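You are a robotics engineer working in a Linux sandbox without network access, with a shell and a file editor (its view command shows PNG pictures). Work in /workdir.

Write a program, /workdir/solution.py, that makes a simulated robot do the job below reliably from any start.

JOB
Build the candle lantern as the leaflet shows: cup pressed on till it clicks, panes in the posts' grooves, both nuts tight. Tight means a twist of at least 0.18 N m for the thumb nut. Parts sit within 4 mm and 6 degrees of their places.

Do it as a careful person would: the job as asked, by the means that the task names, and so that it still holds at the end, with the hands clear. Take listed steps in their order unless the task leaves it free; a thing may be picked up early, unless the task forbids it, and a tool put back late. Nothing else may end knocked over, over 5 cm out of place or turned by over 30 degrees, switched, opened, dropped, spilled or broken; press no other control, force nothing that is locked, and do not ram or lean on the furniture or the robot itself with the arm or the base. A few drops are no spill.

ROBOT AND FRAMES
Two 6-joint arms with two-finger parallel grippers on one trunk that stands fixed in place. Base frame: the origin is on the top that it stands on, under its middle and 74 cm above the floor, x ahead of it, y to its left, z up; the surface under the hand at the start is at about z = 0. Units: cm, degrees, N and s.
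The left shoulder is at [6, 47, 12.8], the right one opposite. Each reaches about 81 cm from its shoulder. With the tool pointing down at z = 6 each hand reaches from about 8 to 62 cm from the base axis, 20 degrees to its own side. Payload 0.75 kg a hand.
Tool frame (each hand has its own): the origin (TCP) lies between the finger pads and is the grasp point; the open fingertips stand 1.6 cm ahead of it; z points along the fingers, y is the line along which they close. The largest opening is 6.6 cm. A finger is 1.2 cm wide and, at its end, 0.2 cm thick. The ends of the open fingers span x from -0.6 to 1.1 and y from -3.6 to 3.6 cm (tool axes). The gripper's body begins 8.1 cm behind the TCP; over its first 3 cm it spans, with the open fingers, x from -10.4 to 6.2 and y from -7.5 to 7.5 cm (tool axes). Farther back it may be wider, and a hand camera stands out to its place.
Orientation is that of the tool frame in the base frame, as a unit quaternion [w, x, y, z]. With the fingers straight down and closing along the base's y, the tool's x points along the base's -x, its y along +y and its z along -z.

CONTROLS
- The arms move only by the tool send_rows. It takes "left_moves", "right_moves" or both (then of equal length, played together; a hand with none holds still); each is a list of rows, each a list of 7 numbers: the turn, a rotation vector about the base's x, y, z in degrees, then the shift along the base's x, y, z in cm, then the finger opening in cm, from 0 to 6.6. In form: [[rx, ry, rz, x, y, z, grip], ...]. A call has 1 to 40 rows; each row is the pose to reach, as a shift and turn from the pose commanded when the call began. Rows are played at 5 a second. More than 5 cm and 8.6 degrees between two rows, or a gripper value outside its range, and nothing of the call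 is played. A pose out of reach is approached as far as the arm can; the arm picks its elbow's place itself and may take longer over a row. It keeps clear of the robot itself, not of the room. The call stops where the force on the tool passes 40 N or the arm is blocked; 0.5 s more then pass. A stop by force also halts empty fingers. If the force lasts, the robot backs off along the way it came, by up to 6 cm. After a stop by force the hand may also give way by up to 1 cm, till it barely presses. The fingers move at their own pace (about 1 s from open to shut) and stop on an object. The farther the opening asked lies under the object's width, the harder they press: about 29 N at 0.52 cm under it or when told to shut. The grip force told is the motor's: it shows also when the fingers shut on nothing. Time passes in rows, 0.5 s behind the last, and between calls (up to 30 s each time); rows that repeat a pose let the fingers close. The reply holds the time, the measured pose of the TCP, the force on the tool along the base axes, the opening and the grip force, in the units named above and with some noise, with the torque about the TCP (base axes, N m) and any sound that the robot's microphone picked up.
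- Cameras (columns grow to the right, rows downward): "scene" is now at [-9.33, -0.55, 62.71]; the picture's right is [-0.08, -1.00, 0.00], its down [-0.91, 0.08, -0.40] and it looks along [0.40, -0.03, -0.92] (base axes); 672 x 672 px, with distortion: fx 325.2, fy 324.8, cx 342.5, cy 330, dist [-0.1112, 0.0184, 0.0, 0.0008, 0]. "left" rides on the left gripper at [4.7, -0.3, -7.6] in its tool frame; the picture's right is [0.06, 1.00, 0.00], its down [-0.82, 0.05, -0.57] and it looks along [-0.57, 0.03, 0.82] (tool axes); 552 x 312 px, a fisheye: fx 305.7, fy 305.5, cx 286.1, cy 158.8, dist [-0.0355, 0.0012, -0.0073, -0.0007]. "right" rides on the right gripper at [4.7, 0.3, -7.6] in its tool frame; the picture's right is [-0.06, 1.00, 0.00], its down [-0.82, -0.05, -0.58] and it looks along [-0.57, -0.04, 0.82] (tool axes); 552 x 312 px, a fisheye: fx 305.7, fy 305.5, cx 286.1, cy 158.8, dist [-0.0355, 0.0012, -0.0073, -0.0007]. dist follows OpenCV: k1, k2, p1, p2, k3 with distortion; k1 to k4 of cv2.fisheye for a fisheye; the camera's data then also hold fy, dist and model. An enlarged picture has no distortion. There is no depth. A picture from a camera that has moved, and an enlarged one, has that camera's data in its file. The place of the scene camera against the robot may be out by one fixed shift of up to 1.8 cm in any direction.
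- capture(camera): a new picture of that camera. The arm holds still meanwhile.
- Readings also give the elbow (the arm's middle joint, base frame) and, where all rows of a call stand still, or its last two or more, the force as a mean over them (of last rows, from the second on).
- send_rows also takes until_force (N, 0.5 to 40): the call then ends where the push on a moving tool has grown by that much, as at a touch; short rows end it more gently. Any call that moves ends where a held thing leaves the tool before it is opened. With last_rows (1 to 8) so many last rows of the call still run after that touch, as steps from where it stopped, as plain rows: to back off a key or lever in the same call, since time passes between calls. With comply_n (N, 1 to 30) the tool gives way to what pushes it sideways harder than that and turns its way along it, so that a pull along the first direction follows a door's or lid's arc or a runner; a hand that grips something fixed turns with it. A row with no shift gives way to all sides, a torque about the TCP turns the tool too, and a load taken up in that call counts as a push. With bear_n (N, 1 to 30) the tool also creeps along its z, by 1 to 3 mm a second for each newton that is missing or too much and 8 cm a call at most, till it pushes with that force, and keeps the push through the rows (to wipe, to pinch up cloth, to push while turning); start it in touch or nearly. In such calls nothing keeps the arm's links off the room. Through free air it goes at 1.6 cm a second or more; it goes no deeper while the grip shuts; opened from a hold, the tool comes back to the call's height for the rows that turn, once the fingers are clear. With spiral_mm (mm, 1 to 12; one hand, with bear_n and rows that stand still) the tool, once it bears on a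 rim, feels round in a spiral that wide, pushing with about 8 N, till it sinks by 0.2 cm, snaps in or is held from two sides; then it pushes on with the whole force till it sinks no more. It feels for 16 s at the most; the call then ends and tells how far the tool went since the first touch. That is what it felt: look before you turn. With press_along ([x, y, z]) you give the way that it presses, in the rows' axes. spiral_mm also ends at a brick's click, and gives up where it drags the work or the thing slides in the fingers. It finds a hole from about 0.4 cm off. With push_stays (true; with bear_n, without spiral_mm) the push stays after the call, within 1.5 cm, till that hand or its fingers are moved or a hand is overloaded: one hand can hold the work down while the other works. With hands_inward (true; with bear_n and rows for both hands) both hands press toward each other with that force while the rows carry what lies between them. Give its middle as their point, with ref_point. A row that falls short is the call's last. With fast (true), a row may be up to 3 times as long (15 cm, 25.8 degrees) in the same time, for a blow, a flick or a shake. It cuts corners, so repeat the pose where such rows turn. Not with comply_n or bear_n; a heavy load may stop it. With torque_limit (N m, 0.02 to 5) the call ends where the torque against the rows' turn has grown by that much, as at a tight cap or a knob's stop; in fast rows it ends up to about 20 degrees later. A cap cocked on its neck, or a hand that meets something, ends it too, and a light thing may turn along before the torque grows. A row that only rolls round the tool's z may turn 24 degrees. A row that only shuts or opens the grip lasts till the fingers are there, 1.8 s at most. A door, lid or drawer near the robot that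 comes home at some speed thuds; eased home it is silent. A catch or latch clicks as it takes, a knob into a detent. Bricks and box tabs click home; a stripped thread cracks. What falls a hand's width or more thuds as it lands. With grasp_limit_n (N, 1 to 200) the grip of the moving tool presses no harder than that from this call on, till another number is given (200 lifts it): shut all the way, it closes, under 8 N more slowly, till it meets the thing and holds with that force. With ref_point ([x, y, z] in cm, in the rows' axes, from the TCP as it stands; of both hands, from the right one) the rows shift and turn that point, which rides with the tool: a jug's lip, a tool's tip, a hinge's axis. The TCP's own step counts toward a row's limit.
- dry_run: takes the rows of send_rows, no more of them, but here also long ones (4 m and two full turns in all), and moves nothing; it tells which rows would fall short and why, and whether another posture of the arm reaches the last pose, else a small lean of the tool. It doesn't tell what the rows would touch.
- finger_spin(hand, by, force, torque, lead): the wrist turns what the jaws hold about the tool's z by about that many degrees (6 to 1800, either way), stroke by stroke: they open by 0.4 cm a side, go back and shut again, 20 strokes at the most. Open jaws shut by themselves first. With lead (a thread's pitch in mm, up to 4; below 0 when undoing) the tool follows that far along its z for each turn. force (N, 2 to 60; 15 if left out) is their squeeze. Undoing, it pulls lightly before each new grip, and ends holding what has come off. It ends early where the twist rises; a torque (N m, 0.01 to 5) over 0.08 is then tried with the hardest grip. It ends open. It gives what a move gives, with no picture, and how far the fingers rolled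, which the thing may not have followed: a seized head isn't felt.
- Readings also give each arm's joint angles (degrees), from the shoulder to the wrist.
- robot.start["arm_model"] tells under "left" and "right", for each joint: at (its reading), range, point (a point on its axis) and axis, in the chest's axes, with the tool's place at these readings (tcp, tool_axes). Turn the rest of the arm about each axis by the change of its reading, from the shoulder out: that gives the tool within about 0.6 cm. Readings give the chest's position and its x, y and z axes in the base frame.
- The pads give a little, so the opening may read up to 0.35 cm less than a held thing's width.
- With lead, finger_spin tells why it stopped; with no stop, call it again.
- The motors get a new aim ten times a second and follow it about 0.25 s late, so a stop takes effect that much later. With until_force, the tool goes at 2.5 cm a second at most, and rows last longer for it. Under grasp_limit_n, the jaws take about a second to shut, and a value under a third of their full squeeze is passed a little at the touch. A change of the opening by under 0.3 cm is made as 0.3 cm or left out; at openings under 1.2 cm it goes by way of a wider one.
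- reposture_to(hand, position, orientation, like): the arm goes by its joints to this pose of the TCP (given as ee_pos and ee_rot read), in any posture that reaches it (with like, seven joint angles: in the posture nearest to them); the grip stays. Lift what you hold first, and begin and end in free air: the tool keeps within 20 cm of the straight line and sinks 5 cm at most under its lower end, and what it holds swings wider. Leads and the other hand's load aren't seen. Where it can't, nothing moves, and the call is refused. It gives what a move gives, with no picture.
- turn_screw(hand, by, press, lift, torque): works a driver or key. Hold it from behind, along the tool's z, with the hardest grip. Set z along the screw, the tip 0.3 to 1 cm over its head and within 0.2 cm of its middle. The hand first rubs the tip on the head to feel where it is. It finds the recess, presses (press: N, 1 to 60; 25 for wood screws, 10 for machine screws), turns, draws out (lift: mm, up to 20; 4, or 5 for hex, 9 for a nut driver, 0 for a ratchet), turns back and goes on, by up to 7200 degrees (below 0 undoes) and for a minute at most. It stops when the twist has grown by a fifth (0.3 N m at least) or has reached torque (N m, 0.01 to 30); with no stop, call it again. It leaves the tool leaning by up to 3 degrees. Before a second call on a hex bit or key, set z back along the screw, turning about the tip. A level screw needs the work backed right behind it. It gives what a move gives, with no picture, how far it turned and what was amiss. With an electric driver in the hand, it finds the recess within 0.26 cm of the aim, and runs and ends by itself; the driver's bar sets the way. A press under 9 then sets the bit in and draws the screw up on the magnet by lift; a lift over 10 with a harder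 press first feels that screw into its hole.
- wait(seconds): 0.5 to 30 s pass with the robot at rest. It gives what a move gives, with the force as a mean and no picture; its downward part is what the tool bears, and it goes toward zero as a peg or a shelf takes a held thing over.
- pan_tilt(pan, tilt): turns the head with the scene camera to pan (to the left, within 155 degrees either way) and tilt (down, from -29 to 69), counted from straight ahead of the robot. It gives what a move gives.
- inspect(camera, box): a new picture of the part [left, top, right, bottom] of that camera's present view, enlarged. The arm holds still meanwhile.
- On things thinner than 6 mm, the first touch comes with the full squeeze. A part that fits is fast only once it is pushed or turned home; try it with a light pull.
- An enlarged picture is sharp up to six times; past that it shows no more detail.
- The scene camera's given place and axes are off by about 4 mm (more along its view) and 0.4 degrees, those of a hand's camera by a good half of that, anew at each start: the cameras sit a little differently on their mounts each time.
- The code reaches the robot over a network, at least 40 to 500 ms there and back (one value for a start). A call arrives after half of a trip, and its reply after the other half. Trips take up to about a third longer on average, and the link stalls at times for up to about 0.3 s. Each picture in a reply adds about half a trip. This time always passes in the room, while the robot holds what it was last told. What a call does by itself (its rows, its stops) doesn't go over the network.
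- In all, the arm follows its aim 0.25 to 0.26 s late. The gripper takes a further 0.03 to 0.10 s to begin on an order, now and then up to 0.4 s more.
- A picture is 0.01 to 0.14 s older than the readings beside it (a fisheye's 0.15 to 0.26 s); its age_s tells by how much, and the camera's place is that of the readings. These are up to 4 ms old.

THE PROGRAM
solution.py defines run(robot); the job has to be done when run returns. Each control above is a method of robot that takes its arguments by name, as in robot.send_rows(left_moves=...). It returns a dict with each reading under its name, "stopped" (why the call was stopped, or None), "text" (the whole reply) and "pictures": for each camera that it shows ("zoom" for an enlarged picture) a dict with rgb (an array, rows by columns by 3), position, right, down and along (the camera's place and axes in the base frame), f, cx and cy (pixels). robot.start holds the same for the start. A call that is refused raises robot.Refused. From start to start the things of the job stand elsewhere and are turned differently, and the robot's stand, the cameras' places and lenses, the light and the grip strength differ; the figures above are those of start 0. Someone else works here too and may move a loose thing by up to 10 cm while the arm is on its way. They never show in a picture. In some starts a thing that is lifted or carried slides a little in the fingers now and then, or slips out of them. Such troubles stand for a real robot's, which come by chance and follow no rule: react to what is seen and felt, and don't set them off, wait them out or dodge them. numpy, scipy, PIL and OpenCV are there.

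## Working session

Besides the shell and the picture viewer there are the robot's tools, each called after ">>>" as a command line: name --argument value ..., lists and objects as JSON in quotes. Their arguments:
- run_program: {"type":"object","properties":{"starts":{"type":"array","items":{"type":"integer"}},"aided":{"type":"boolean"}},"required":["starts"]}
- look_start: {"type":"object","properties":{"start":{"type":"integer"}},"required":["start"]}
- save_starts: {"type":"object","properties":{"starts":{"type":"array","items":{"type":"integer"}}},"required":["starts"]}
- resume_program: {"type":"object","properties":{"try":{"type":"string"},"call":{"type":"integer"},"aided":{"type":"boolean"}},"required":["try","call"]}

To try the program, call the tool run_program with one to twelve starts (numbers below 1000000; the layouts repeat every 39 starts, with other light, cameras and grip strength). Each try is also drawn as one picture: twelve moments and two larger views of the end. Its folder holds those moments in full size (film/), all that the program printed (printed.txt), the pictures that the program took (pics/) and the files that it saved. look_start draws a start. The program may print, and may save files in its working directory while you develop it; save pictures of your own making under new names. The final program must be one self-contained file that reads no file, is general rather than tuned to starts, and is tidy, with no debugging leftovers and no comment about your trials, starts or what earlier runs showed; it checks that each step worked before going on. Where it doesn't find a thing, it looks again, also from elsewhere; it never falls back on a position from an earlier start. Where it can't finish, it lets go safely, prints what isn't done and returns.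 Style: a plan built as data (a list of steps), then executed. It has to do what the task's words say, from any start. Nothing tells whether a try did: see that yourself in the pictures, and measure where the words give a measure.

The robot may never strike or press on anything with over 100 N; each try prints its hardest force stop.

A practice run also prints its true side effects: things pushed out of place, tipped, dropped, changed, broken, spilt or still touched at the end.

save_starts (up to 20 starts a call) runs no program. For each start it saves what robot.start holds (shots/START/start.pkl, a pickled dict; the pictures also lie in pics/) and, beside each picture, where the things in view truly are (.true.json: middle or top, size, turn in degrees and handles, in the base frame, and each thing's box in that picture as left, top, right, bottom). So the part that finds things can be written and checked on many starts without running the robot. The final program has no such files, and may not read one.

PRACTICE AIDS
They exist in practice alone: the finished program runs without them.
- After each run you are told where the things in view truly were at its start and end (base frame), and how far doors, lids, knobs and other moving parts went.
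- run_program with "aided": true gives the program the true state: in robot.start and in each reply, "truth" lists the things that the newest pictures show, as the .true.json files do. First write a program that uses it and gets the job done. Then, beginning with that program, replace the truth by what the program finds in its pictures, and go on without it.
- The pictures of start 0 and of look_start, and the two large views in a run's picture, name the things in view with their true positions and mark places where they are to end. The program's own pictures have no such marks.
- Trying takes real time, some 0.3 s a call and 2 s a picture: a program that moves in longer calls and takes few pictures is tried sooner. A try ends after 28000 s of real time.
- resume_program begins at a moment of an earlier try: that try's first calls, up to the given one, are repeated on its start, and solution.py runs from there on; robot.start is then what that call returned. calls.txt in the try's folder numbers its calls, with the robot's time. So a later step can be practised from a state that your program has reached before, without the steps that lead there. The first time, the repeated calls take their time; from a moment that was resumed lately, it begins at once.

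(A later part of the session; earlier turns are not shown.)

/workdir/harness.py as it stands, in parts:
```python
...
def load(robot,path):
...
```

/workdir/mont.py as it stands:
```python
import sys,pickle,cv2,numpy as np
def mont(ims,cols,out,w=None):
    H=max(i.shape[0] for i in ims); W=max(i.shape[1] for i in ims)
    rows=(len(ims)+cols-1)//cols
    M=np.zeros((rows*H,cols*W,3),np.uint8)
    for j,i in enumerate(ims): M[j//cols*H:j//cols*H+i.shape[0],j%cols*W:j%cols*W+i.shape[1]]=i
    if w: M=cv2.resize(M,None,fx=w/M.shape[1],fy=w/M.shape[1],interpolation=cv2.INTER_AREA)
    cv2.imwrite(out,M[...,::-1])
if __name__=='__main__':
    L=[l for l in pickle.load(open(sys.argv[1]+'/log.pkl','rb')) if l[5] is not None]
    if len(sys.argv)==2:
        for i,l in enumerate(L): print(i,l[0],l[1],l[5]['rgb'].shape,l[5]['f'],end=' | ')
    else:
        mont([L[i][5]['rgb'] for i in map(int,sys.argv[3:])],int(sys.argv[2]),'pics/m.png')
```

```bash
cd /workdir && sed -n '/===== tighten nut 2/,$p' runs/034_start44/log.txt | cut -c1-130 | awk 'NR>40' | awk '{ if ($3=="twist") printf "%s:%s ", $4, $7; else print "\n"$0}' | sed 's/\]//g' | cut -c1-900 | head -80; cat dry.py; cat dryall.sh
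```

```text
36.0:0.02 40.0:0.05 44.0:0.04 48.0:0.05 52.0:0.06 56.0:0.09 60.0:0.04 64.0:0.06 68.0:0.02 72.0:0.06 76.0:-0.06 80.0:-0.01 4.0:-0.03 8.0:0.04 12.0:0.03 16.0:-0.02 20.0:0.05 24.0:-0.03 28.0:0.04 32.0:0.07 36.0:0.03 40.0:0.07 44.0:0.04 48.0:0.27 52.0:-0.01 56.0:0.1 60.0:0.09 64.0:0.02 68.0:0.05 72.0:0.03 76.0:0.09 80.0:0.07 4.0:0.06 8.0:0.05 12.0:0.09 16.0:0.01 20.0:0.02 24.0:0.08 28.0:0.04 32.0:0.05 36.0:0.03 40.0:0.06 44.0:0.03 48.0:0.07 52.0:0.04 56.0:-0.04 60.0:0.02 64.0:-0.03 68.0:0.02 72.0:-0.01 76.0:-0.04 80.0:0.01 
[958 1518s look r OK nut 0.71/87 base 0.73/196 frame 0.83/252 hood 0.82/299 | hand [ 0.01 -0.02  0.    0.03  0.04  0.06 | nut [-

[958 1518s screw nut 2 0.06 80.0
4.0:0.05 8.0:0.05 12.0:0.03 16.0:0.06 20.0:0.07 24.0:0.05 28.0:0.06 32.0:0.05 36.0:0.05 40.0:0.05 44.0:0.04 48.0:0.01 52.0:0.05 56.0:0.07 60.0:0.07 64.0:0.05 68.0:0.06 72.0:0.04 76.0:0.05 80.0:0.09 4.0:0.03 8.0:0.02 12.0:0.01 16.0:0.06 20.0:0. 24.0:0.05 28.0:0.06 32.0:0.06 36.0:-0.08 40.0:-0.06 44.0:0.06 48.0:-0.05 52.0:-0.03 56.0:0.02 60.0:0.04 64.0:0.02 68.0:0.04 72.0:-0.05 76.0:0.06 80.0:-0.09 4.0:0.06 8.0:0.11 12.0:0.16 16.0:0.21 20.0:0.28 24.0:0.37 
[1012 1582s look r OK nut 0.66/84 base 0.73/180 frame 0.80/311 hood 0.77/256 | hand [ 0.05 -0.05 -0.01  0.08  0.13  0.02 | nut [

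[1013 1585s ===== tighten nut 1  cpu 131

[1016 1589s look r OK nut 0.78/114 base 0.75/138 frame 0.87/329 hood 0.84/249 | hand [-0.03  0.04  0.03 -0.01 -0.01 -0.03 | nut 

[1016 1589s screw nut 1 0.06 70.0
4.0:0.05 8.0:0.07 12.0:0.03 16.0:0.06 20.0:0.03 24.0:0.06 28.0:0.03 32.0:0.05 36.0:0.01 40.0:0.06 44.0:0.03 48.0:0.02 52.0:-0.09 56.0:0.04 60.0:0.04 64.0:0.05 68.0:-0.02 72.0:0.05 4.0:0.07 8.0:0.06 12.0:0.04 16.0:0.05 20.0:0.06 24.0:0.02 28.0:0.03 32.0:0.02 36.0:0.03 40.0:0.06 44.0:0.02 48.0:0.04 52.0:0.03 56.0:0.01 60.0:0.07 64.0:0.06 68.0:0.04 72.0:0.08 4.0:0. 8.0:0.04 12.0:0.03 16.0:0.06 20.0:0.06 24.0:0.12 28.0:0.03 32.0:0.03 36.0:0.08 40.0:0.05 44.0:-0.35 48.0:0.06 52.0:0.05 56.0:0.08 60.0:0.08 64.0:0.06 68.0:0.06 72.0:0.01 
[1080 1661s look r OK nut 0.79/103 base 0.77/136 frame 0.87/329 hood 0.84/250 | hand [-0.01  0.    0.01 -0.04 -0.02 -0.05 | nut 

[1080 1661s screw nut 1 0.02 70.0
4.0:-0.25 8.0:0.06 12.0:0.02 16.0:0.03 20.0:0.03 24.0:0.03 28.0:0.07 32.0:0.05 36.0:0.04 40.0:0.08 44.0:0.09 48.0:0.09 52.0:0.1 56.0:-0.04 60.0:0.08 64.0:0.12 68.0:0.06 72.0:0.1 4.0:-0.15 8.0:0.09 12.0:0.11 16.0:0.11 20.0:0.12 24.0:0.15 28.0:0.11 32.0:0.11 36.0:0.25 40.0:0.22 44.0:0.14 48.0:0.18 52.0:0.3 56.0:0.14 60.0:0.08 64.0:0.06 68.0:0.07 72.0:0.05 4.0:-0.21 8.0:0.12 12.0:0.12 16.0:0.12 20.0:0.12 24.0:0.11 28.0:0.19 32.0:0.16 36.0:0.18 40.0:0.17 44.0:0.18 48.0:0.23 52.0:0.25 56.0:0.21 60.0:0.16 64.0:0.23 68.0:0.26 72.0:0.11 
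[1142 1730s look r OK nut 0.79/108 base 0.63/136 frame 0.87/338 hood 0.79/251 | hand [-0.02  0.01 -0.02 -0.02 -0.01 -0.03 | nut 

[1142 1730s screw nut 1 -0.02 70.0
4.0:0.2 8.0:0.21 12.0:0.21 16.0:0.22 20.0:0.24 24.0:0.23 28.0:0.22 32.0:0.25 36.0:0.28 40.0:0.29 44.0:0.22 48.0:0.09 52.0:-0.17 56.0:0.27 60.0:0.29 64.0:-0.05 68.0:-0.05 
[1165 1756s look r OK nut 0.76/101 base 0.60/136 frame 0.87/331 hood 0.80/251 | hand [ 0.03 -0.01  0.01 -0.03 -0.03  0.01 | nut 

[1166 1759s ===== make sure of nut 2  cpu 136

[1169 1763s look r OK nut 0.73/67 base 0.66/175 frame 0.83/307 hood 0.77/322 | hand [-0.02 -0.   -0.02  0.08 -0.03  0.03 | nut [

[1169 1763s screw nut 2 -0.0 30.0
4.0:0.09 8.0:0.1 12.0:0.09 16.0:0.08 20.0:0.11 24.0:0.13 28.0:0.14 32.0:-0.06 4.0:0.13 8.0:0.13 12.0:0.11 16.0:0.14 20.0:0.15 24.0:0.18 28.0:0.15 32.0:0.22 4.0:0.19 8.0:0.18 12.0:0.2 16.0:0.19 20.0:0.23 24.0:-0.02 28.0:0.23 32.0:0.25 
[1201 1803s look r OK nut 0.72/85 base 0.49/200 frame 0.82/267 hood 0.74/288 | hand [-0.03  0.04 -0.    0.02  0.06 -0.   | nut [

[1201 1803s screw nut 2 0.02 30.0

[1201 1803s PRINT make sure of nut 2: the right hand does not reach

[1207 1816s still base 0.71 1.0 [ 0.01 -0.02

[1207 1816s still post rack 0.89 1.0 [-0.02 -0.03

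[1207 1816s still pane rack 0.94 1.0 [-0.04  0.01

[1211 1826s look r OK nut 0.73/68 base 0.42/124 frame 0.88/251 hood 0.86/220 | hand [ 0.09 -0.02  0.01 -0.06 -0.09 -0.08 | nut [

[1211 1826s screw nut 2 0.05 30.0
4.0:0.14 8.0:0.19 12.0:-0.08 16.0:-0.12 20.0:-0.1 
[1225 1844s look r OK nut 0.75/81 base 0.39/117 frame 0.91/262 hood 0.86/222 | hand [ 0.02  0.03 -0.   -0.    0.04 -0.02 | nut [

[1226 1847s ===== check the lantern  cpu 143

[1229 1857s look - FAIL base 0.46/138 frame 0.89/279 hood 0.85/239 strap 0.16/283 | hand  | base [0. 0. 0. 0. 0. 0. 0.8s

[1229 1857s PRINT check the lantern: the lantern does not look right

[1231 1859s still base 0.71 1.0 [ 0.01 -0.01

[1231 1859s still post rack 0.89 1.0 [-0.02 -0.03

[1231 1859s still pane rack 0.94 1.0 [-0.04  0.02

[1232 1859s look - FAIL base 0.46/138 frame 0.89/279 hood 0.84/239 strap 0.16/283 | hand  | base [0. 0. 0. 0. 0. 0. 0.7s

[1232 1859s PRINT check the lantern: the lantern does not look right

[1234 1862s still base 0.71 1.0 [ 0.01 -0.02

[1234 1862s still post rack 0.89 1.0 [-0.02 -0.03

[1234 1862s still pane rack 0.94 1.0 [-0.04  0.02

[1235 1862s look - FAIL base 0.46/138 frame 0.89/279 hood 0.84/239 strap 0.16/283 | hand  | base [0. 0. 0. 0. 0. 0. 0.7s

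[1235 1862s PRINT check the lantern: the lantern does not look right

[1237 1865s still base 0.71 1.0 [ 0.01 -0.02

[1237 1865s still post rack 0.89 1.0 [-0.01 -0.03

[1237 1865s still pane rack 0.94 1.0 [-0.04  0.02

[1238 1865s look - FAIL base 0.45/138 frame 0.89/279 hood 0.84/239 strap 0.16/283 | hand  | base [0. 0. 0. 0. 0. 0. 0.7s
"""offline planner check: perfect robot, no pictures"""
from dev import *
import dev
NAMES={'lantern base':BASE,'beeswax candle':CANDLE,'corner post':CORNER_POST,'glass pane':GLASS,'top frame':TOP_FRAME,'copper hood':HOOD,'strap handle':STRAP,'candle cup':CUP,'thumb nut':NUT}
class Bot:
    def __init__(s,st): s.start=st
OUT=[]
def log(*a):
    if a[0] in('WAY','SHIFT','CARRY'): OUT.append(' '.join(str(x) for x in a))
dev.log=log
class Ref(Exception): pass
def drive(self,paths,stride=3.0,rest=2,**o):
    for arm,path in paths.items():
        arm.hand.shape=hand_shape(round(arm.width if arm.opening==0 else arm.opening,1))
        if arm.opening: arm.width=arm.opening
        arm.stand(path[-1]); arm.aim=arm.joints
def grip(self,arms,opening,**o):
    for arm in arms:
        arm.opening=opening
        arm.width=opening or (0.5 if len(arms)>1 else min(SH[0].parts(),key=lambda p:length(apply(p.pose,p.kind.holds[0][0] if p.kind.holds else (0,0,99))-arm.hand.place) if p.kind is not TOP_FRAME else abs(length(p.place-arm.hand.place)-5.2)+0.5).kind.width-0.1)
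        arm.hand.shape=hand_shape(round(arm.width,1))
def creep(self,arm,goal,point=(0,0,0),step=0.3,push=7.0,way=-Z):
    if step==0.2: goal=shifted(goal,0.6*Z)
    if step==0.25: goal=shifted(goal,1.0*Z)
    self.slide(arm,goal); return 0
Rig.drive=drive; Rig.grip=grip; Rig.creep=creep; Rig.roll=lambda s,a,m,**k:None
Sight.view=lambda *a:None; Sight.measure=lambda *a,**k:True; Sight.find_grooves=lambda *a:False
Builder.click_home=lambda *a:None; Builder.look_round=lambda s:None; Builder.look_for=lambda *a:None
def screw(self,seat,gap=0):
    arm = min(self.arms, key=lambda arm: arm.linkage.stretch(seat.part.place)); tool,span=self.nut_grip(arm,seat); self.hover(arm,[NUT.clear_of(tool,1.5)])
    if span<80: OUT.append('span %d'%span)
Builder.screw=screw
SH=[None]
LAY=json.load(open('layouts.json'))
def build(s,seed=0):
    st=pickle.load(open(f'shots/{s}/start.pkl','rb')); bot=Bot(st); bot.Refused=Ref; b=Builder(bot); SH[0]=b; r=np.random.default_rng(s+100*seed)
    b.sight.table=np.array([(-12,-62),(80,-62),(80,66),(-12,66)],np.float32)[:,None]
    b.things[-1].shape=mast_shape(np.array([-9,0,62.]))
    for a in b.arms:
        a.linkage.errors[:6]=r.normal(0,[.7,.7,.7,2,2,2.5])*(seed>0); a.stand(PARKED)
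    T=LAY[str(s)]; P=lambda k:[t for t in T if NAMES[t['name']] is k]
    for k in (*LARGE,*SMALL[:-1]):
        if k.stock: [p for p in b.kit if p.kind is k][0].pose=flat(*np.mean([t['centre'][:2] for t in P(k.stock[0][0])],0))
        else:
            for p,t in zip([p for p in b.kit if p.kind is k],P(k)): p.pose=flat(*t['centre'][:2],t['yaw'])
    for p,y in zip([p for p in b.kit if p.kind is CORNER_POST],(180,-90,0,-90)): p.local=p.local@flat(0,0,y)
    b.things+=b.kit
    far=max(t['centre'][0]+(t['size'][0]/2 if 0 else 0) for t in T if abs(t['centre'][1]-b.base.place[1])<22)
    b.things.append(Body('leaflet',leaflet_shape(),flat(max(55,b.base.place[0]+17,far+5),b.base.place[1])))
    return b
if __name__=='__main__':
  seed=int(sys.argv[1])
  for s in map(int,sys.argv[2:]):
    t0=time.time(); b=build(s,seed); OUT.clear(); ok='ok'
    for name,action,*args in make_plan()[2:]:
        try: action(b,*args) if name!="find the hidden parts" else None
        except Trouble as e: ok='FAIL %s: %s'%(name,e); break
    ways=[o.split() for o in OUT if o.startswith('WAY')]
    print(s,ok,'%.0fs'%(time.time()-t0),''.join(w[-2][0] for w in ways),'max',max([(float(w[-1]),w[1]) for w in ways] or [0]),'|',' | '.join(o for o in OUT if not o.startswith('WAY')).replace('  ',' ').replace('  ',' '),flush=True)
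#!/bin/bash
# dryall.sh SEED [layouts]
cd /workdir; export OMP_NUM_THREADS=1 OPENBLAS_NUM_THREADS=1; seed=$1; shift; L=${@:-$(seq 0 38)}
echo $L | tr ' ' '\n' | xargs -P2 -n1 python dry.py $seed > dry_$seed.txt 2>&1
sort -n dry_$seed.txt | sed -E 's/\.\]/]/g; s/\. / /g; s/\[ /[/g; s/ \[\(0, 35\), \(0, 35\)\]//g; s/ \| span 70//g; s/CARRY/C/g; s/SHIFT/S/g; s/right/r/g; s/ left / l /g; s/\x27//g' | cut -c1-400
```

```bash
cd /workdir && python - <<'E'
import json
for l in open('runs/034_start44/truth.txt'):
    n,T=json.loads(l)
    if n>720:
        d=[t for t in T if t[0] in('thumb nut','strap handle','top frame','lantern base')]
        print(n,' | '.join('%s %.2f %.2f %.2f y%.0f t%s'%(t[0][:5],*t[1],t[2],t[3]) for t in d))
E
sed -n 1,3p runs/034_start44/truth.txt | cut -c1-600; python -c "
import json;print(json.dumps(json.load(open('/workdir/shots/5/pics/000_scene.true.json')))[:1500])"
```

```text
727 lante 15.80 -6.20 9.50 y-134 t0 | top f 15.90 -6.20 16.00 y46 t0 | strap 15.80 -6.30 20.60 y-134 t0 | thumb 21.70 -0.10 18.50 y46 t0 | thumb 9.90 -12.30 18.50 y87 t0
728 lante 15.80 -6.20 9.50 y-134 t0 | top f 15.90 -6.20 16.00 y46 t0 | strap 15.80 -6.30 20.60 y-134 t0 | thumb 21.70 -0.10 18.50 y46 t0 | thumb 9.90 -12.30 18.50 y87 t0
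730 lante 15.80 -6.20 9.50 y-134 t0 | top f 15.90 -6.20 16.00 y46 t0 | strap 15.80 -6.30 20.60 y-134 t0 | thumb 21.70 -0.10 18.50 y46 t0 | thumb 9.90 -12.30 18.50 y87 t0
731 lante 15.80 -6.20 9.50 y-134 t0 | top f 15.90 -6.20 16.00 y46 t0 | strap 15.80 -6.30 20.60 y-134 t0 | thumb 21.70 -0.10 18.50 y46 t0 | thumb 9.90 -12.30 18.50 y87 t0
750 lante 15.90 -6.20 9.50 y-134 t0 | top f 15.90 -6.20 16.00 y46 t0 | strap 15.90 -6.30 20.60 y-134 t0 | thumb 21.80 -0.10 18.40 y-12 t0 | thumb 9.90 -12.30 18.50 y87 t0
751 lante 15.90 -6.20 9.50 y-134 t0 | top f 15.90 -6.20 16.00 y46 t0 | strap 15.90 -6.30 20.60 y-134 t0 | thumb 21.80 -0.10 18.40 y-12 t0 | thumb 9.90 -12.30 18.50 y87 t0
768 lante 15.90 -6.30 9.50 y-135 t0 | top f 16.00 -6.40 16.00 y45 t0 | strap 15.90 -6.40 20.60 y-135 t0 | thumb 21.90 -0.30 18.30 y-70 t0 | thumb 9.90 -12.30 18.50 y86 t0
769 lante 15.90 -6.30 9.50 y-135 t0 | top f 16.00 -6.40 16.00 y45 t0 | strap 15.90 -6.40 20.60 y-135 t0 | thumb 21.90 -0.30 18.30 y-70 t0 | thumb 9.90 -12.30 18.50 y86 t0
785 lante 15.90 -6.30 9.50 y-135 t0 | top f 16.00 -6.40 16.00 y45 t0 | strap 15.90 -6.50 20.60 y-135 t0 | thumb 22.00 -0.40 18.10 y-128 t0 | thumb 9.90 -12.30 18.50 y86 t0
786 lante 15.90 -6.30 9.50 y-135 t0 | top f 16.00 -6.40 16.00 y45 t0 | strap 15.90 -6.50 20.60 y-135 t0 | thumb 22.00 -0.40 18.10 y-128 t0 | thumb 9.90 -12.30 18.50 y86 t0
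806 lante 15.90 -6.30 9.50 y-135 t0 | top f 16.00 -6.40 16.00 y45 t0 | strap 15.90 -6.40 20.60 y-135 t0 | thumb 22.00 -0.30 18.00 y175 t0 | thumb 9.90 -12.30 18.50 y86 t0
807 lante 15.90 -6.30 9.50 y-135 t0 | top f 16.00 -6.40 16.00 y45 t0 | strap 15.90 -6.40 20.60 y-135 t0 | thumb 22.00 -0.30 18.00 y175 t0 | thumb 9.90 -12.30 18.50 y86 t0
816 lante 16.00 -6.40 9.50 y-136 t0 | top f 16.00 -6.50 16.00 y44 t0 | strap 16.00 -6.60 20.60 y-136 t0 | thumb 22.10 -0.50 18.00 y36 t0 | thumb 9.90 -12.40 18.50 y85 t0
817 lante 16.00 -6.40 9.50 y-136 t0 | top f 16.00 -6.50 16.00 y44 t0 | strap 16.00 -6.60 20.60 y-136 t0 | thumb 22.10 -0.50 18.00 y36 t0 | thumb 9.90 -12.40 18.50 y85 t0
820 lante 16.00 -6.40 9.50 y-136 t0 | top f 16.00 -6.50 16.00 y44 t0 | strap 16.00 -6.60 20.60 y-136 t0 | thumb 22.10 -0.50 18.00 y36 t0 | thumb 9.90 -12.40 18.50 y85 t0
821 lante 16.00 -6.40 9.50 y-136 t0 | top f 16.00 -6.50 16.00 y44 t0 | strap 16.00 -6.60 20.60 y-136 t0 | thumb 22.10 -0.50 18.00 y36 t0 | thumb 9.90 -12.40 18.50 y85 t0
838 lante 15.90 -6.40 9.50 y-136 t0 | top f 16.00 -6.50 16.00 y44 t0 | strap 15.90 -6.60 20.60 y-136 t0 | thumb 22.10 -0.50 18.00 y36 t0 | thumb 9.80 -12.40 18.40 y-32 t0
839 lante 15.90 -6.40 9.50 y-136 t0 | top f 16.00 -6.50 16.00 y44 t0 | strap 15.90 -6.60 20.60 y-136 t0 | thumb 22.10 -0.50 18.00 y36 t0 | thumb 9.80 -12.40 18.40 y-32 t0
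858 lante 15.90 -6.50 9.50 y-136 t0 | top f 16.00 -6.50 16.00 y44 t0 | strap 15.90 -6.60 20.60 y-136 t0 | thumb 22.10 -0.60 18.00 y36 t0 | thumb 9.80 -12.40 18.20 y-148 t0
859 lante 15.90 -6.50 9.50 y-136 t0 | top f 16.00 -6.50 16.00 y44 t0 | strap 15.90 -6.60 20.60 y-136 t0 | thumb 22.10 -0.60 18.00 y36 t0 | thumb 9.80 -12.40 18.20 y-148 t0
875 lante 15.90 -6.50 9.50 y-136 t0 | top f 15.90 -6.60 16.00 y44 t0 | strap 15.90 -6.70 20.60 y-136 t0 | thumb 22.00 -0.60 18.00 y36 t0 | thumb 9.80 -12.50 18.10 y96 t0
876 lante 15.90 -6.50 9.50 y-136 t0 | top f 15.90 -6.60 16.00 y44 t0 | strap 15.90 -6.70 20.60 y-136 t0 | thumb 22.00 -0.60 18.00 y36 t0 | thumb 9.80 -12.50 18.10 y96 t0
889 lante 15.90 -6.70 9.50 y-135 t0 | top f 15.90 -6.80 16.00 y45 t0 | strap 16.00 -6.60 20.60 y-136 t0 | thumb 21.90 -0.70 18.00 y36 t0 | thumb 9.90 -12.70 18.00 y-143 t0
890 lante 15.90 -6.70 9.50 y-135 t0 | top f 15.90 -6.80 16.00 y45 t0 | strap 16.00 -6.60 20.60 y-136 t0 | thumb 21.90 -0.70 18.00 y36 t0 | thumb 9.90 -12.70 18.00 y-143 t0
957 lante 15.90 -6.80 9.50 y-135 t0 | top f 15.90 -6.80 16.00 y45 t0 | strap 15.90 -6.70 20.60 y-135 t0 | thumb 21.90 -0.80 18.00 y37 t0 | thumb 9.90 -12.80 18.00 y-22 t0
958 lante 15.90 -6.80 9.50 y-135 t0 | top f 15.90 -6.80 16.00 y45 t0 | strap 15.90 -6.70 20.60 y-135 t0 | thumb 21.90 -0.80 18.00 y37 t0 | thumb 9.90 -12.80 18.00 y-22 t0
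1011 lante 15.80 -6.80 9.50 y-135 t0 | top f 15.80 -6.80 16.00 y45 t0 | strap 15.90 -6.70 20.60 y-136 t0 | thumb 21.90 -0.80 18.00 y36 t0 | thumb 9.70 -12.70 17.90 y159 t0
1012 lante 15.80 -6.80 9.50 y-135 t0 | top f 15.80 -6.80 16.00 y45 t0 | strap 15.90 -6.70 20.60 y-136 t0 | thumb 21.90 -0.80 18.00 y36 t0 | thumb 9.70 -12.70 17.90 y159 t0
1015 lante 15.80 -6.80 9.50 y-135 t0 | top f 15.80 -6.80 16.00 y45 t0 | strap 15.90 -6.70 20.60 y-136 t0 | thumb 21.90 -0.80 18.00 y36 t0 | thumb 9.70 -12.70 17.90 y159 t0
1016 lante 15.80 -6.80 9.50 y-135 t0 | top f 15.80 -6.80 16.00 y45 t0 | strap 15.90 -6.70 20.60 y-136 t0 | thumb 21.90 -0.80 18.00 y36 t0 | thumb 9.70 -12.70 17.90 y159 t0
1079 lante 15.80 -6.90 9.50 y-136 t0 | top f 15.90 -6.90 16.00 y44 t0 | strap 15.90 -6.80 20.60 y-137 t0 | thumb 22.00 -1.00 17.90 y179 t0 | thumb 9.70 -12.80 17.90 y158 t0
1080 lante 15.80 -6.90 9.50 y-136 t0 | top f 15.90 -6.90 16.00 y44 t0 | strap 15.90 -6.80 20.60 y-137 t0 | thumb 22.00 -1.00 17.90 y179 t0 | thumb 9.70 -12.80 17.90 y158 t0
1141 lante 15.90 -6.90 9.50 y-136 t0 | top f 15.90 -6.90 16.00 y44 t0 | strap 15.90 -6.80 20.60 y-135 t0 | thumb 22.00 -0.90 17.90 y-12 t0 | thumb 9.80 -12.80 17.90 y159 t0
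1142 lante 15.90 -6.90 9.50 y-136 t0 | top f 15.90 -6.90 16.00 y44 t0 | strap 15.90 -6.80 20.60 y-135 t0 | thumb 22.00 -0.90 17.90 y-12 t0 | thumb 9.80 -12.80 17.90 y159 t0
1164 lante 15.90 -6.90 9.50 y-136 t0 | top f 15.90 -6.90 16.00 y44 t0 | strap 15.90 -6.80 20.60 y-135 t0 | thumb 22.00 -1.00 17.90 y-58 t0 | thumb 9.80 -12.80 17.90 y159 t0
1165 lante 15.90 -6.90 9.50 y-136 t0 | top f 15.90 -6.90 16.00 y44 t0 | strap 15.90 -6.80 20.60 y-135 t0 | thumb 22.00 -1.00 17.90 y-58 t0 | thumb 9.80 -12.80 17.90 y159 t0
1168 lante 15.90 -6.90 9.50 y-136 t0 | top f 15.90 -6.90 16.00 y44 t0 | strap 15.90 -6.80 20.60 y-135 t0 | thumb 22.00 -1.00 17.90 y-58 t0 | thumb 9.80 -12.80 17.90 y159 t0
1169 lante 15.90 -6.90 9.50 y-136 t0 | top f 15.90 -6.90 16.00 y44 t0 | strap 15.90 -6.80 20.60 y-135 t0 | thumb 22.00 -1.00 17.90 y-58 t0 | thumb 9.80 -12.80 17.90 y159 t0
1200 lante 15.90 -6.90 9.50 y-136 t0 | top f 15.80 -6.90 16.00 y44 t0 | strap 15.90 -6.70 20.60 y-136 t0 | thumb 22.00 -1.00 17.90 y-58 t0 | thumb 9.70 -12.80 17.90 y68 t0
1201 lante 15.90 -6.90 9.50 y-136 t0 | top f 15.80 -6.90 16.00 y44 t0 | strap 15.90 -6.70 20.60 y-136 t0 | thumb 22.00 -1.00 17.90 y-58 t0 | thumb 9.70 -12.80 17.90 y68 t0
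1207 lante 15.90 -6.90 9.50 y-136 t0 | top f 15.80 -6.90 16.00 y44 t0 | strap 15.90 -6.70 20.60 y-136 t0 | thumb 22.00 -1.00 17.90 y-58 t0 | thumb 9.70 -12.80 17.90 y68 t0
1210 lante 15.90 -6.90 9.50 y-136 t0 | top f 15.80 -6.90 16.00 y44 t0 | strap 15.90 -6.70 20.60 y-136 t0 | thumb 22.00 -1.00 17.90 y-58 t0 | thumb 9.70 -12.80 17.90 y68 t0
1211 lante 15.90 -6.90 9.50 y-136 t0 | top f 15.80 -6.90 16.00 y44 t0 | strap 15.90 -6.70 20.60 y-136 t0 | thumb 22.00 -1.00 17.90 y-58 t0 | thumb 9.70 -12.80 17.90 y68 t0
1224 lante 15.80 -6.90 9.50 y-136 t0 | top f 15.70 -6.90 16.00 y43 t0 | strap 15.80 -6.70 20.60 y-136 t0 | thumb 21.90 -1.00 17.90 y-58 t0 | thumb 9.60 -12.70 17.90 y61 t0
1225 lante 15.80 -6.90 9.50 y-136 t0 | top f 15.70 -6.90 16.00 y43 t0 | strap 15.80 -6.70 20.60 y-136 t0 | thumb 21.90 -1.00 17.90 y-58 t0 | thumb 9.60 -12.70 17.90 y61 t0
1229 lante 15.80 -6.90 9.50 y-136 t0 | top f 15.70 -6.90 16.00 y43 t0 | strap 15.80 -6.70 20.60 y-136 t0 | thumb 21.90 -1.00 17.90 y-58 t0 | thumb 9.60 -12.70 17.90 y61 t0
1231 lante 15.80 -6.90 9.50 y-136 t0 | top f 15.70 -6.90 16.00 y43 t0 | strap 15.80 -6.70 20.60 y-136 t0 | thumb 21.90 -1.00 17.90 y-58 t0 | thumb 9.60 -12.70 17.90 y61 t0
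1232 lante 15.80 -6.90 9.50 y-136 t0 | top f 15.70 -6.90 16.00 y43 t0 | strap 15.80 -6.70 20.60 y-136 t0 | thumb 21.90 -1.00 17.90 y-58 t0 | thumb 9.60 -12.70 17.90 y61 t0
1234 lante 15.80 -6.90 9.50 y-136 t0 | top f 15.70 -6.90 16.00 y43 t0 | strap 15.80 -6.70 20.60 y-136 t0 | thumb 21.90 -1.00 17.90 y-58 t0 | thumb 9.60 -12.70 17.90 y61 t0
1235 lante 15.80 -6.90 9.50 y-136 t0 | top f 15.70 -6.90 16.00 y43 t0 | strap 15.80 -6.70 20.60 y-136 t0 | thumb 21.90 -1.00 17.90 y-58 t0 | thumb 9.60 -12.70 17.90 y61 t0
1237 lante 15.80 -6.90 9.50 y-136 t0 | top f 15.70 -6.90 16.00 y43 t0 | strap 15.80 -6.70 20.60 y-136 t0 | thumb 21.90 -1.00 17.90 y-58 t0 | thumb 9.60 -12.70 17.90 y61 t0
1238 lante 15.80 -6.90 9.50 y-136 t0 | top f 15.70 -6.90 16.00 y43 t0 | strap 15.80 -6.70 20.60 y-136 t0 | thumb 21.90 -1.00 17.90 y-58 t0 | thumb 9.60 -12.70 17.90 y61 t0
1240 lante 15.80 -6.90 9.50 y-136 t0 | top f 15.70 -6.90 16.00 y43 t0 | strap 15.80 -6.70 20.60 y-136 t0 | thumb 21.90 -1.00 17.90 y-58 t0 | thumb 9.60 -12.70 17.90 y61 t0
1241 lante 15.80 -6.90 9.50 y-136 t0 | top f 15.70 -6.90 16.00 y43 t0 | strap 15.80 -6.70 20.60 y-136 t0 | thumb 21.90 -1.00 17.90 y-58 t0 | thumb 9.60 -12.70 17.90 y61 t0
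[2, [["lantern base", [31.1, -0.7, 9.5], -163.0, 0, [0.0, 19.0]], ["beeswax candle", [14.0, -1.1, 3.5], 154.0, 0, [0.0, 7.0]], ["corner post", [42.5, 30.4, 8.5], -90.0, 0, [0.5, 16.5]], ["glass pane", [40.5, -24.4, 7.0], 0.0, 1, [0.5, 13.4]], ["corner post", [42.5, 24.8, 8.5], 0.0, 0, [0.5, 16.5]], ["glass pane", [40.5, -29.4, 7.0], 0.0, 1, [0.5, 13.4]], ["corner post", [42.5, 19.2, 8.5], -90.0, 0, [0.5, 16.5]], ["glass pane", [40.5, -34.6, 7.0], 0.0, 1, [0.5, 13.4]], ["corner post", [42.5, 13.6, 8.5], 180.0, 0, [0.5, 16.5]], ["glass pane", [40.5, -39.4, 7.0], 0.0, 1, [0.5, 13.4]], ["top frame
[3, [["lantern base", [31.1, -0.7, 9.5], -163.0, 0, [0.0, 19.0]], ["beeswax candle", [14.0, -1.1, 3.5], 154.0, 0, [0.0, 7.0]], ["corner post", [42.5, 30.4, 8.5], -90.0, 0, [0.5, 16.5]], ["glass pane", [40.5, -24.4, 7.0], 0.0, 1, [0.5, 13.4]], ["corner post", [42.5, 24.8, 8.5], 0.0, 0, [0.5, 16.5]], ["glass pane", [40.5, -29.4, 7.0], 0.0, 1, [0.5, 13.4]], ["corner post", [42.5, 19.2, 8.5], -90.0, 0, [0.5, 16.5]], ["glass pane", [40.5, -34.6, 7.0], 0.0, 1, [0.5, 13.4]], ["corner post", [42.5, 13.6, 8.5], 180.0, 0, [0.5, 16.5]], ["glass pane", [40.5, -39.4, 7.0], 0.0, 1, [0.5, 13.4]], ["top frame
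[5, [["lantern base", [31.1, -0.7, 9.5], -163.0, 0, [0.0, 19.0]], ["beeswax candle", [14.0, -1.1, 3.5], 154.0, 0, [0.0, 7.0]], ["corner post", [42.5, 30.4, 8.5], -90.0, 0, [0.5, 16.5]], ["glass pane", [40.5, -24.4, 7.0], 0.0, 1, [0.5, 13.4]], ["corner post", [42.5, 24.8, 8.5], 0.0, 0, [0.5, 16.5]], ["glass pane", [40.5, -29.4, 7.0], 0.0, 1, [0.5, 13.4]], ["corner post", [42.5, 19.2, 8.5], -90.0, 0, [0.5, 16.5]], ["glass pane", [40.5, -34.6, 7.0], 0.0, 1, [0.5, 13.4]], ["corner post", [42.5, 13.6, 8.5], 180.0, 0, [0.5, 16.5]], ["glass pane", [40.5, -39.4, 7.0], 0.0, 1, [0.5, 13.4]], ["top frame
{"time_s": 0.0, "things": [{"name": "lantern base", "centre": [31.1, -0.7, 9.5], "size": [20.0, 13.6, 19.0], "yaw": -163.0, "tilt": 0, "foot_top_z": [0.0, 19.0], "box": [267, 177, 380, 347]}, {"name": "beeswax candle", "centre": [14.0, -1.1, 3.5], "size": [2.1, 2.0, 7.0], "yaw": 154.0, "tilt": 0, "foot_top_z": [0.0, 7.0], "box": [326, 354, 341, 381]}, {"name": "corner post", "centre": [42.5, 30.4, 8.5], "size": [2.2, 2.2, 16.0], "yaw": -90.0, "tilt": 0, "foot_top_z": [0.5, 16.5], "box": [117, 192, 164, 256]}, {"name": "glass pane", "centre": [40.5, -24.4, 7.0], "size": [8.3, 0.3, 12.9], "yaw": 0.0, "tilt": 1, "foot_top_z": [0.5, 13.4], "box": [434, 170, 460, 246]}, {"name": "corner post", "centre": [42.5, 24.8, 8.5], "size": [2.2, 2.2, 16.0], "yaw": 0.0, "tilt": 0, "foot_top_z": [0.5, 16.5], "box": [150, 188, 192, 252]}, {"name": "glass pane", "centre": [40.5, -29.4, 7.0], "size": [8.3, 0.3, 12.9], "yaw": 0.0, "tilt": 1, "foot_top_z": [0.5, 13.4], "box": [458, 167, 489, 244]}, {"name": "corner post", "centre": [42.5, 19.2, 8.5], "size": [2.2, 2.2, 16.0], "yaw": -90.0, "tilt": 0, "foot_top_z": [0.5, 16.5], "box": [184, 185, 221, 249]}, {"name": "glass pane", "centre": [40.5, -34.6,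 7.0], "size": [8.3, 0.3, 12.9], "yaw": 0.0, "tilt": 1, "foot_top_z": [0.5, 13.4], "box": [484, 165, 520, 242]}, {"name": "corner post", "centre": [42.5, 13.6, 8.5], "size": [2.2, 2.2, 16.0], "yaw": 180.0, "tilt": 0, "foot_top_z": [0.5, 16.5], "box": [218, 182, 249, 245]}, {"name": "glass pane", "cen
```

```bash
cd /workdir && grep twist runs/034_start44/log.txt | awk -F'[][ ]+' '$2>=1000 && $2<=1012 || ($2>=1108 && $2<=1122) || ($2>=1143 && $2<=1163) || ($2>=1188 && $2<=1224)' | cut -c1-90; tail -5 runs/034_start44/calls.txt | cut -c1-300; sed -n 1005,1009p runs/034_start44/calls.txt | cut -c1-400
```

```text
[1000 1568s]    twist 76.0 [0.1  0.07 0.06] w 2.35 lag -0.05
[1001 1569s]    twist 80.0 [ 0.17 -0.09  0.06] w 2.35 lag 0.14
[1003 1573s]    twist 4.0 [-0.37 -0.05  0.06] w 2.38 lag 0.77
[1004 1574s]    twist 8.0 [-0.41 -0.07  0.11] w 2.38 lag 1.19
[1005 1575s]    twist 12.0 [-0.42 -0.05  0.16] w 2.38 lag 1.37
[1006 1576s]    twist 16.0 [-0.41 -0.01  0.21] w 2.38 lag 1.9
[1007 1577s]    twist 20.0 [-0.33  0.03  0.28] w 2.38 lag 2.03
[1008 1578s]    twist 24.0 [-0.34  0.04  0.37] w 2.38 lag 2.38
[1108 1694s]    twist 28.0 [-0.16  0.37  0.11] w 2.41 lag 0.62
[1109 1695s]    twist 32.0 [-0.18  0.34  0.11] w 2.41 lag 0.78
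[1110 1696s]    twist 36.0 [-0.25  0.22  0.25] w 2.41 lag 1.56
[1111 1697s]    twist 40.0 [-0.22  0.22  0.22] w 2.38 lag 1.01
[1112 1698s]    twist 44.0 [-0.23  0.25  0.14] w 2.35 lag 0.66
[1113 1699s]    twist 48.0 [-0.23  0.34  0.18] w 2.35 lag 0.63
[1114 1700s]    twist 52.0 [0.14 0.28 0.3 ] w 2.35 lag 1.53
[1115 1701s]    twist 56.0 [0.25 0.19 0.14] w 2.35 lag 0.9
[1116 1702s]    twist 60.0 [0.   0.19 0.08] w 2.35 lag 0.29
[1117 1703s]    twist 64.0 [-0.07  0.25  0.06] w 2.35 lag 0.44
[1118 1704s]    twist 68.0 [-0.09  0.27  0.07] w 2.35 lag 0.13
[1119 1705s]    twist 72.0 [-0.09  0.21  0.05] w 2.35 lag 0.31
[1121 1709s]    twist 4.0 [ 0.24 -0.21  0.06] w 2.41 lag 0.52
[1122 1710s]    twist 8.0 [0.18 0.27 0.12] w 2.41 lag 0.42
[1145 1736s]    twist 4.0 [-0.2  -0.09  0.2 ] w 2.41 lag 1.51
[1146 1737s]    twist 8.0 [-0.15 -0.02  0.21] w 2.41 lag 1.35
[1147 1738s]    twist 12.0 [-0.15 -0.03  0.21] w 2.41 lag 1.59
[1148 1739s]    twist 16.0 [-0.18  0.05  0.22] w 2.41 lag 1.66
[1149 1740s]    twist 20.0 [-0.08  0.11  0.24] w 2.41 lag 1.38
[1150 1741s]    twist 24.0 [-0.01 -0.01  0.23] w 2.41 lag 1.64
[1151 1742s]    twist 28.0 [-0.09  0.02  0.22] w 2.41 lag 1.57
[1152 1743s]    twist 32.0 [-0.17  0.04  0.25] w 2.41 lag 1.43
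[1153 1744s]    twist 36.0 [-0.17  0.04  0.28] w 2.41 lag 1.53
[1154 1745s]    twist 40.0 [-0.1  -0.04  0.29] w 2.41 lag 1.55
[1155 1746s]    twist 44.0 [-0.11 -0.03  0.22] w 2.41 lag 1.23
[1156 1747s]    twist 48.0 [0.33 0.06 0.09] w 2.38 lag 0.21
[1157 1748s]    twist 52.0 [ 0.3  -0.17  0.17] w 2.35 lag 1.13
[1158 1749s]    twist 56.0 [0.13 0.13 0.27] w 2.35 lag 1.28
[1159 1750s]    twist 60.0 [-0.38  0.06  0.29] w 2.35 lag 1.7
[1160 1751s]    twist 64.0 [ 0.03 -0.05  0.26] w 2.35 lag 1.72
[1161 1752s]    twist 68.0 [ 0.11 -0.05  0.32] w 2.35 lag 1.88
[1188 1788s]    twist 32.0 [-0.26  0.02  0.22] w 2.35 lag 1.12
[1190 1792s]    twist 4.0 [0.38 0.03 0.19] w 2.35 lag 0.92
[1191 1793s]    twist 8.0 [0.37 0.   0.18] w 2.35 lag 1.14
[1192 1794s]    twist 12.0 [0.08 0.03 0.2 ] w 2.35 lag 1.13
[1193 1795s]    twist 16.0 [-0.12  0.11  0.19] w 2.35 lag 1.36
[1194 1796s]    twist 20.0 [0.06 0.04 0.23] w 2.35 lag 1.36
[1195 1797s]    twist 24.0 [ 0.05 -0.02  0.25] w 2.35 lag 1.59
[1196 1798s]    twist 28.0 [0.08 0.02 0.23] w 2.35 lag 1.46
[1197 1799s]    twist 32.0 [0.47 0.01 0.25] w 2.35 lag 1.46
[1217 1836s]    twist 4.0 [-0.04  0.03  0.14] w 2.35 lag 0.34
[1218 1837s]    twist 8.0 [0.07 0.11 0.19] w 2.35 lag 0.83
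[1219 1838s]    twist 12.0 [ 0.12 -0.08  0.22] w 2.35 lag 1.48
[1220 1839s]    twist 16.0 [ 0.14 -0.12  0.29] w 2.35 lag 1.73
[1221 1840s]    twist 20.0 [ 0.11 -0.1   0.31] w 2.35 lag 1.61
1237 1865.5 s capture
1238 1866.1 s inspect
1239 1868.3 s send_rows
1240 1868.4 s capture
1241 1869.1 s inspect
1005 1574.7 s send_rows
1006 1575.8 s send_rows
1007 1576.8 s send_rows
1008 1577.8 s send_rows
1009 1580.7 s send_rows
```

```bash
cd /workdir && cat t24.py; python - <<'E'
import json
for t in json.load(open('layouts.json'))['4']: print(t['name'],t['centre'],t['yaw'])
E
cat dev.py; ls runs/034_start39/pics | tail -22; sed -n '/===== slide pane 1/,$p' runs/034_start39/log.txt | cut -c1-230 | head -40
```

```text
from dry import *
import traceback
s=int(sys.argv[1]); b=build(s,int(sys.argv[2]) if len(sys.argv)>2 else 0)
def near(sp,arm,j):
    tool=sp.linkage.real(j); T=[t for t in b.things if t not in b.arm_bodies()]
    mv=[('hand',sp.hand,tool)]+[('load',s,tool@l) for s,l in sp.load]+[('limb',l.shape,f) for l,f in zip(arm.limbs,sp.linkage.limb_poses(j))]
    return [(n,t.name,round(g,2)) for n,s,f in mv for t in b.things if t not in(arm.hand,*arm.limbs) and not t.rides_on(arm.hand) and not(n=='limb' and t is arm.pedestal) and (g:=gap(s,f,t.shape,t.pose))<2]
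_route=Space.route
def route(self,goal):
    try: return _route(self,goal)
    except Trouble:
        for j in(self.arm.joints,goal): print(j,self.linkage.real(j)[:3,3],self.clearance(j),near(self,self.arm,j))
        raise
Space.route=route
for name,action,*args in make_plan()[2:]:
    try: action(b,*args) if name!="find the hidden parts" else None
    except Trouble as e: print(name,e); break
print(OUT)
if isinstance(args[0],list) and action is Builder.install:
    seat=[x for x in args[0] if x.part is None][0]
    for part in b.spare(seat.kind):
      for arm in b.arms:
        sp=b.space(arm,[part,*b.arm_bodies()],opening=seat.kind.opening)
        G=seat.kind.grips(0)[::max(1,len(seat.kind.holds)//4)]
        print(arm.side,part.place,np.array([b.grip_cost(sp,seat.kind,part.pose@g,3.5) for g in G]),np.array([b.grip_cost(sp,seat.kind,b.base.pose@seat.frame@g,seat.rise) for g in G]))
lantern base [38.7, 10.0, 9.5] -90.0
beeswax candle [15.6, 2.0, 3.5] 65.0
corner post [47.5, 45.4, 8.5] -90.0
glass pane [45.5, -9.4, 7.0] 0.0
corner post [47.5, 39.8, 8.5] 0.0
glass pane [45.5, -14.4, 7.0] 0.0
corner post [47.5, 34.2, 8.5] -90.0
glass pane [45.5, -19.6, 7.0] 0.0
corner post [47.5, 28.6, 8.5] 180.0
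glass pane [45.5, -24.4, 7.0] 0.0
top frame [24.0, 32.5, 0.8] -82.0
copper hood [15.5, -34.1, 2.8] -116.0
strap handle [36.9, -2.7, 3.8] 0.0
candle cup [32.5, -9.2, 1.7] -95.0
thumb nut [28.1, 17.6, 0.8] -47.0
thumb nut [26.1, -17.5, 0.8] 49.0
import glob,pickle,json,sys,time
for f in sorted(glob.glob('/workdir/src/*.py')): exec(compile(open(f).read(),f,'exec'))
np.set_printoptions(precision=2,suppress=True,linewidth=180)
from mont import mont
def pics(run): return [l for l in pickle.load(open(run+'/log.pkl','rb')) if l[5] is not None]
def overlay(view,bodies,screens=(),k=1,crop=None,gamma=0.8):
    im=cv2.resize((255*(view.rgb/255)**gamma).astype(np.uint8),None,fx=k,fy=k,interpolation=cv2.INTER_CUBIC)
    allp=[]
    for b in bodies:
        t=Trace(view,b,[*bodies,*screens],4.0)
        if len(t.points)==0: continue
        t.locate(); gap,clear=t.match(3,1); allp.append(t.pixels)
        for p,g,c in zip(t.pixels,gap,clear):
            q=np.rint((p+0.5)*k-0.5).astype(int)
            im[max(q[1],0):q[1]+1+(k>1),max(q[0],0):q[0]+1+(k>1)]=(0,255,0) if abs(g)<1 and c>0.4 else (255,0,255)
    if crop and allp:
        a=np.vstack(allp); c=((a.min(0)+a.max(0))/2*k).astype(int); c=c.clip(crop//2,np.maximum(np.array(im.shape[1::-1])-crop//2,crop//2))
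        im=im[max(c[1]-crop//2,0):c[1]+crop//2,max(c[0]-crop//2,0):c[0]+crop//2]
    return im
def filepic(base):
    p=json.load(open(base+'.json')); p['rgb']=cv2.imread(base+'.png')[...,::-1].copy(); return p
def rectify(view,frame,hx,hy,s=40):
    gx,gy=np.meshgrid(np.arange(-hx,hx,1/s),np.arange(hy,-hy,-1/s))
    px=view.project(apply(frame,np.stack([gx,gy,0*gx],-1))).astype(np.float32)
    return cv2.remap(view.rgb,px,None,cv2.INTER_CUBIC)
475_scene.json
475_scene.png
477_right.json
477_right.png
478_zoom.json
478_zoom.png
480_scene.json
480_scene.png
482_right.json
482_right.png
483_zoom.json
483_zoom.png
485_right.json
485_right.png
486_zoom.json
486_zoom.png
493_right.json
493_right.png
496_scene.json
496_scene.png
497_zoom.json
497_zoom.png
[283 567s] ===== slide pane 1 in  cpu 43
[283 567s] CARRY 1.6 [16. -6.] 45.0 -120 1.5 [35, 35] ['nut']
[283 567s] SHIFT nut right 0.8 [12. -4.] [  8. -22.]
[286 590s] look r OK nut 0.91/64 | hand [-0.    0.    0.04  0.02 -0.01  0.02] | nut [-0.01 -0.03 -0.   -0.    0.   -0.  ] 0.1s
[288 593s] look r OK nut 0.90/78 | hand [-0.   -0.    0.01  0.01  0.    0.  ] | nut [ 0.01  0.   -0.   -0.    0.    0.  ] 0.2s
[296 606s] look - OK nut 0.81/99 | hand  | nut [ 0.01 -0.03 -0.01 -0.32 -0.1   0.  ] 0.4s
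[303 618s] look r OK nut 0.89/77 | hand [ 0.01 -0.01 -0.01 -0.    0.   -0.  ] | nut [-0.04  0.04  0.   -0.   -0.   -0.  ] 0.1s
[306 628s] look l OK base 0.72/68 cup 0.68/11 candle 0.86/24 post 0.74/123 | hand [-0.   -0.01 -0.01  0.01 -0.06 -0.  ] | base [ 0.01  0.07  0.   -0.    0.    0.04] 0.4s
[308 635s] look r OK base 0.72/30 cup 0.00/0 candle 0.00/0 post 0.85/73 | hand [ 0.    0.01 -0.   -0.03 -0.03 -0.01] | base [-0.06 -0.12  0.    0.    0.   -0.03] 0.2s
[309 635s] look l OK base 0.72/65 cup 0.67/12 candle 0.83/24 post 0.76/123 | hand [-0.   -0.02 -0.    0.   -0.03 -0.01] | base [ 0.03  0.14  0.   -0.    0.   -0.  ] 0.4s
[313 643s] look r OK base 0.72/30 cup 0.00/0 candle 0.00/0 post 0.83/75 | hand [ 0.    0.01  0.01 -0.02 -0.01 -0.01] | base [-0.   -0.08 -0.    0.    0.    0.06] 0.3s
[327 676s] look - OK base 0.85/266 cup 0.64/101 candle 0.83/49 post 0.72/222 | hand  | base [-0.07 -0.02  0.   -0.    0.    0.01] 0.6s
[327 676s] WAY pane 2 right 3.5
[330 687s] look r OK pane 0.97/60 pane r 0.47/74 | hand [ 0.   -0.01 -0.03  0.04  0.04  0.01] | pane [ 0.    0.01  0.   -0.84 -0.   -0.08] | pane rack [-0.01  0.07  0.   -0.   -0.   -0.01] 0.2s
[332 690s] look r OK pane 0.93/77 pane r 0.49/77 | hand [-0.   -0.01 -0.05 -0.03  0.03  0.01] | pane [-0.   -0.    0.01  0.01 -0.07  0.15] | pane rack [-0.    0.01  0.   -0.   -0.    0.  ] 0.2s
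[340 708s] look - OK pane 0.58/197 | hand  | pane [-0.15 -0.14 -1.05 -1.51  0.72  0.6 ] 0.7s
[340 708s] look r OK pane 0.57/203 base 0.79/338 cup 0.68/116 candle 0.80/64 | hand [0.   0.   0.01 0.08 0.08 0.18] | pane [ 0.   -0.   -0.02 -0.08 -0.05 -0.15] | base [-0.01 -0.01  0.   -0.    0.    0.03] 0.9s
[343 713s] look r OK pane 0.55/207 base 0.82/344 cup 0.69/113 candle 0.79/65 | hand [ 0.03  0.01  0.03 -0.02  0.03  0.04] | pane [ 0.01 -0.    0.06  0.09 -0.24 -0.08] | base [ 0.   -0.    0.   -0.    0.   -0.02] 1.1s
[346 721s] entry 14.5 1.0385630412335267 [ 0.01  0.06 15.09  0.59 -0.62  0.22]
[349 722s] look r OK pane 0.53/208 base 0.84/343 cup 0.66/107 candle 0.45/66 | hand [-0.02  0.02  0.   -0.03  0.06 -0.02] | pane [-0.01  0.02  0.02 -0.35 -0.49 -0.03] | base [-0.06 -0.03 -0.    0.    0.   -0.21] 1.2s
[352 730s] entry 14.5 1.0053933869384117 [-0.16  0.29 15.06  0.63 -0.24  0.22]
[355 732s] look r OK pane 0.55/207 base 0.85/344 cup 0.68/105 candle 0.77/66 | hand [ 0.   -0.01 -0.02 -0.   -0.01  0.  ] | pane [ 0.   -0.01 -0.01 -0.95 -0.8  -0.08] | base [-0.01  0.    0.   -0.   -0.   -0.04] 1.1s
[358 740s] entry 14.5 1.006861988453359 [ 0.04  0.16 15.06  0.94 -0.31  0.29]
[363 745s] look r OK pane 0.56/206 base 0.83/339 cup 0.67/100 candle 0.78/64 | hand [ 0.01  0.02 -0.01  0.01 -0.01  0.01] | pane [-0.01  0.01  0.01 -0.76 -0.75 -0.07] | base [ 0.   -0.   -0.    0.   -0.    0.01] 1.0s
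[366 752s] entry 14.5 0.9032628553426463 [ 0.01  0.27 14.95  0.99 -0.28  0.32]
[369 754s] look r OK pane 0.45/210 base 0.84/333 cup 0.66/94 candle 0.77/59 | hand [-0.01 -0.02 -0.01  0.02 -0.01 -0.03] | pane [ 0.02 -0.02  0.   -0.48 -0.36 -0.06] | base [-0.   -0.    0.   -0.    0.   -0.03] 1.1s
[372 762s] entry 14.5 0.9494582704715242 [ 0.01  0.1  15.    0.59 -0.28  0.14]
[376 765s] look r OK pane 0.48/211 base 0.83/328 cup 0.67/90 candle 0.76/58 | hand [-0.01 -0.02 -0.01 -0.01  0.    0.  ] | pane [ 0.01 -0.01 -0.01 -0.38 -0.28 -0.03] | base [-0.  0. -0. -0. -0.  0.] 1.1s
[379 773s] entry 14.5 0.8326699080176319 [ 0.07  0.16 14.88  0.74 -0.43  0.71]
[383 777s] look r OK pane 0.45/211 base 0.81/327 cup 0.67/90 candle 0.76/58 | hand [ 0.    0.    0.01  0.02  0.   -0.01] | pane [ 0.01 -0.01  0.   -0.49 -0.43 -0.03] | base [ 0.    0.   -0.    0.   -0.    0.01] 1.2s
[386 784s] entry 14.5 0.8852336374163627 [ 0.25  0.15 14.94  0.7  -0.39  0.22]
[390 788s] look r OK pane 0.44/211 base 0.84/322 cup 0.67/89 candle 0.77/56 | hand [-0.01  0.01  0.01 -0.    0.01  0.02] | pane [-0.    0.    0.01 -0.44 -0.42 -0.04] | base [ 0.    0.   -0.    0.   -0.    0.03] 1.2s
[393 796s] entry 14.5 0.8719777578859755 [ 0.2   0.22 14.92  0.85 -0.29  0.23]
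[394 797s] PRINT slide pane 1 in: the pane does not go in
[397 802s] still frame 0.94 1.0 [0.   0.02]
[397 802s] still base 0.66 1.0 [0.   0.01]
[397 802s] still post rack 0.89 1.0 [-0.07  0.07]
[397 802s] still pane rack 0.71 0.99 [-0.03 -0.1 ]
[397 802s] still hood 0.87 1.0 [-0.   -0.04]
[397 802s] still strap 0.9 1.0 [-0.09  0.04]
```

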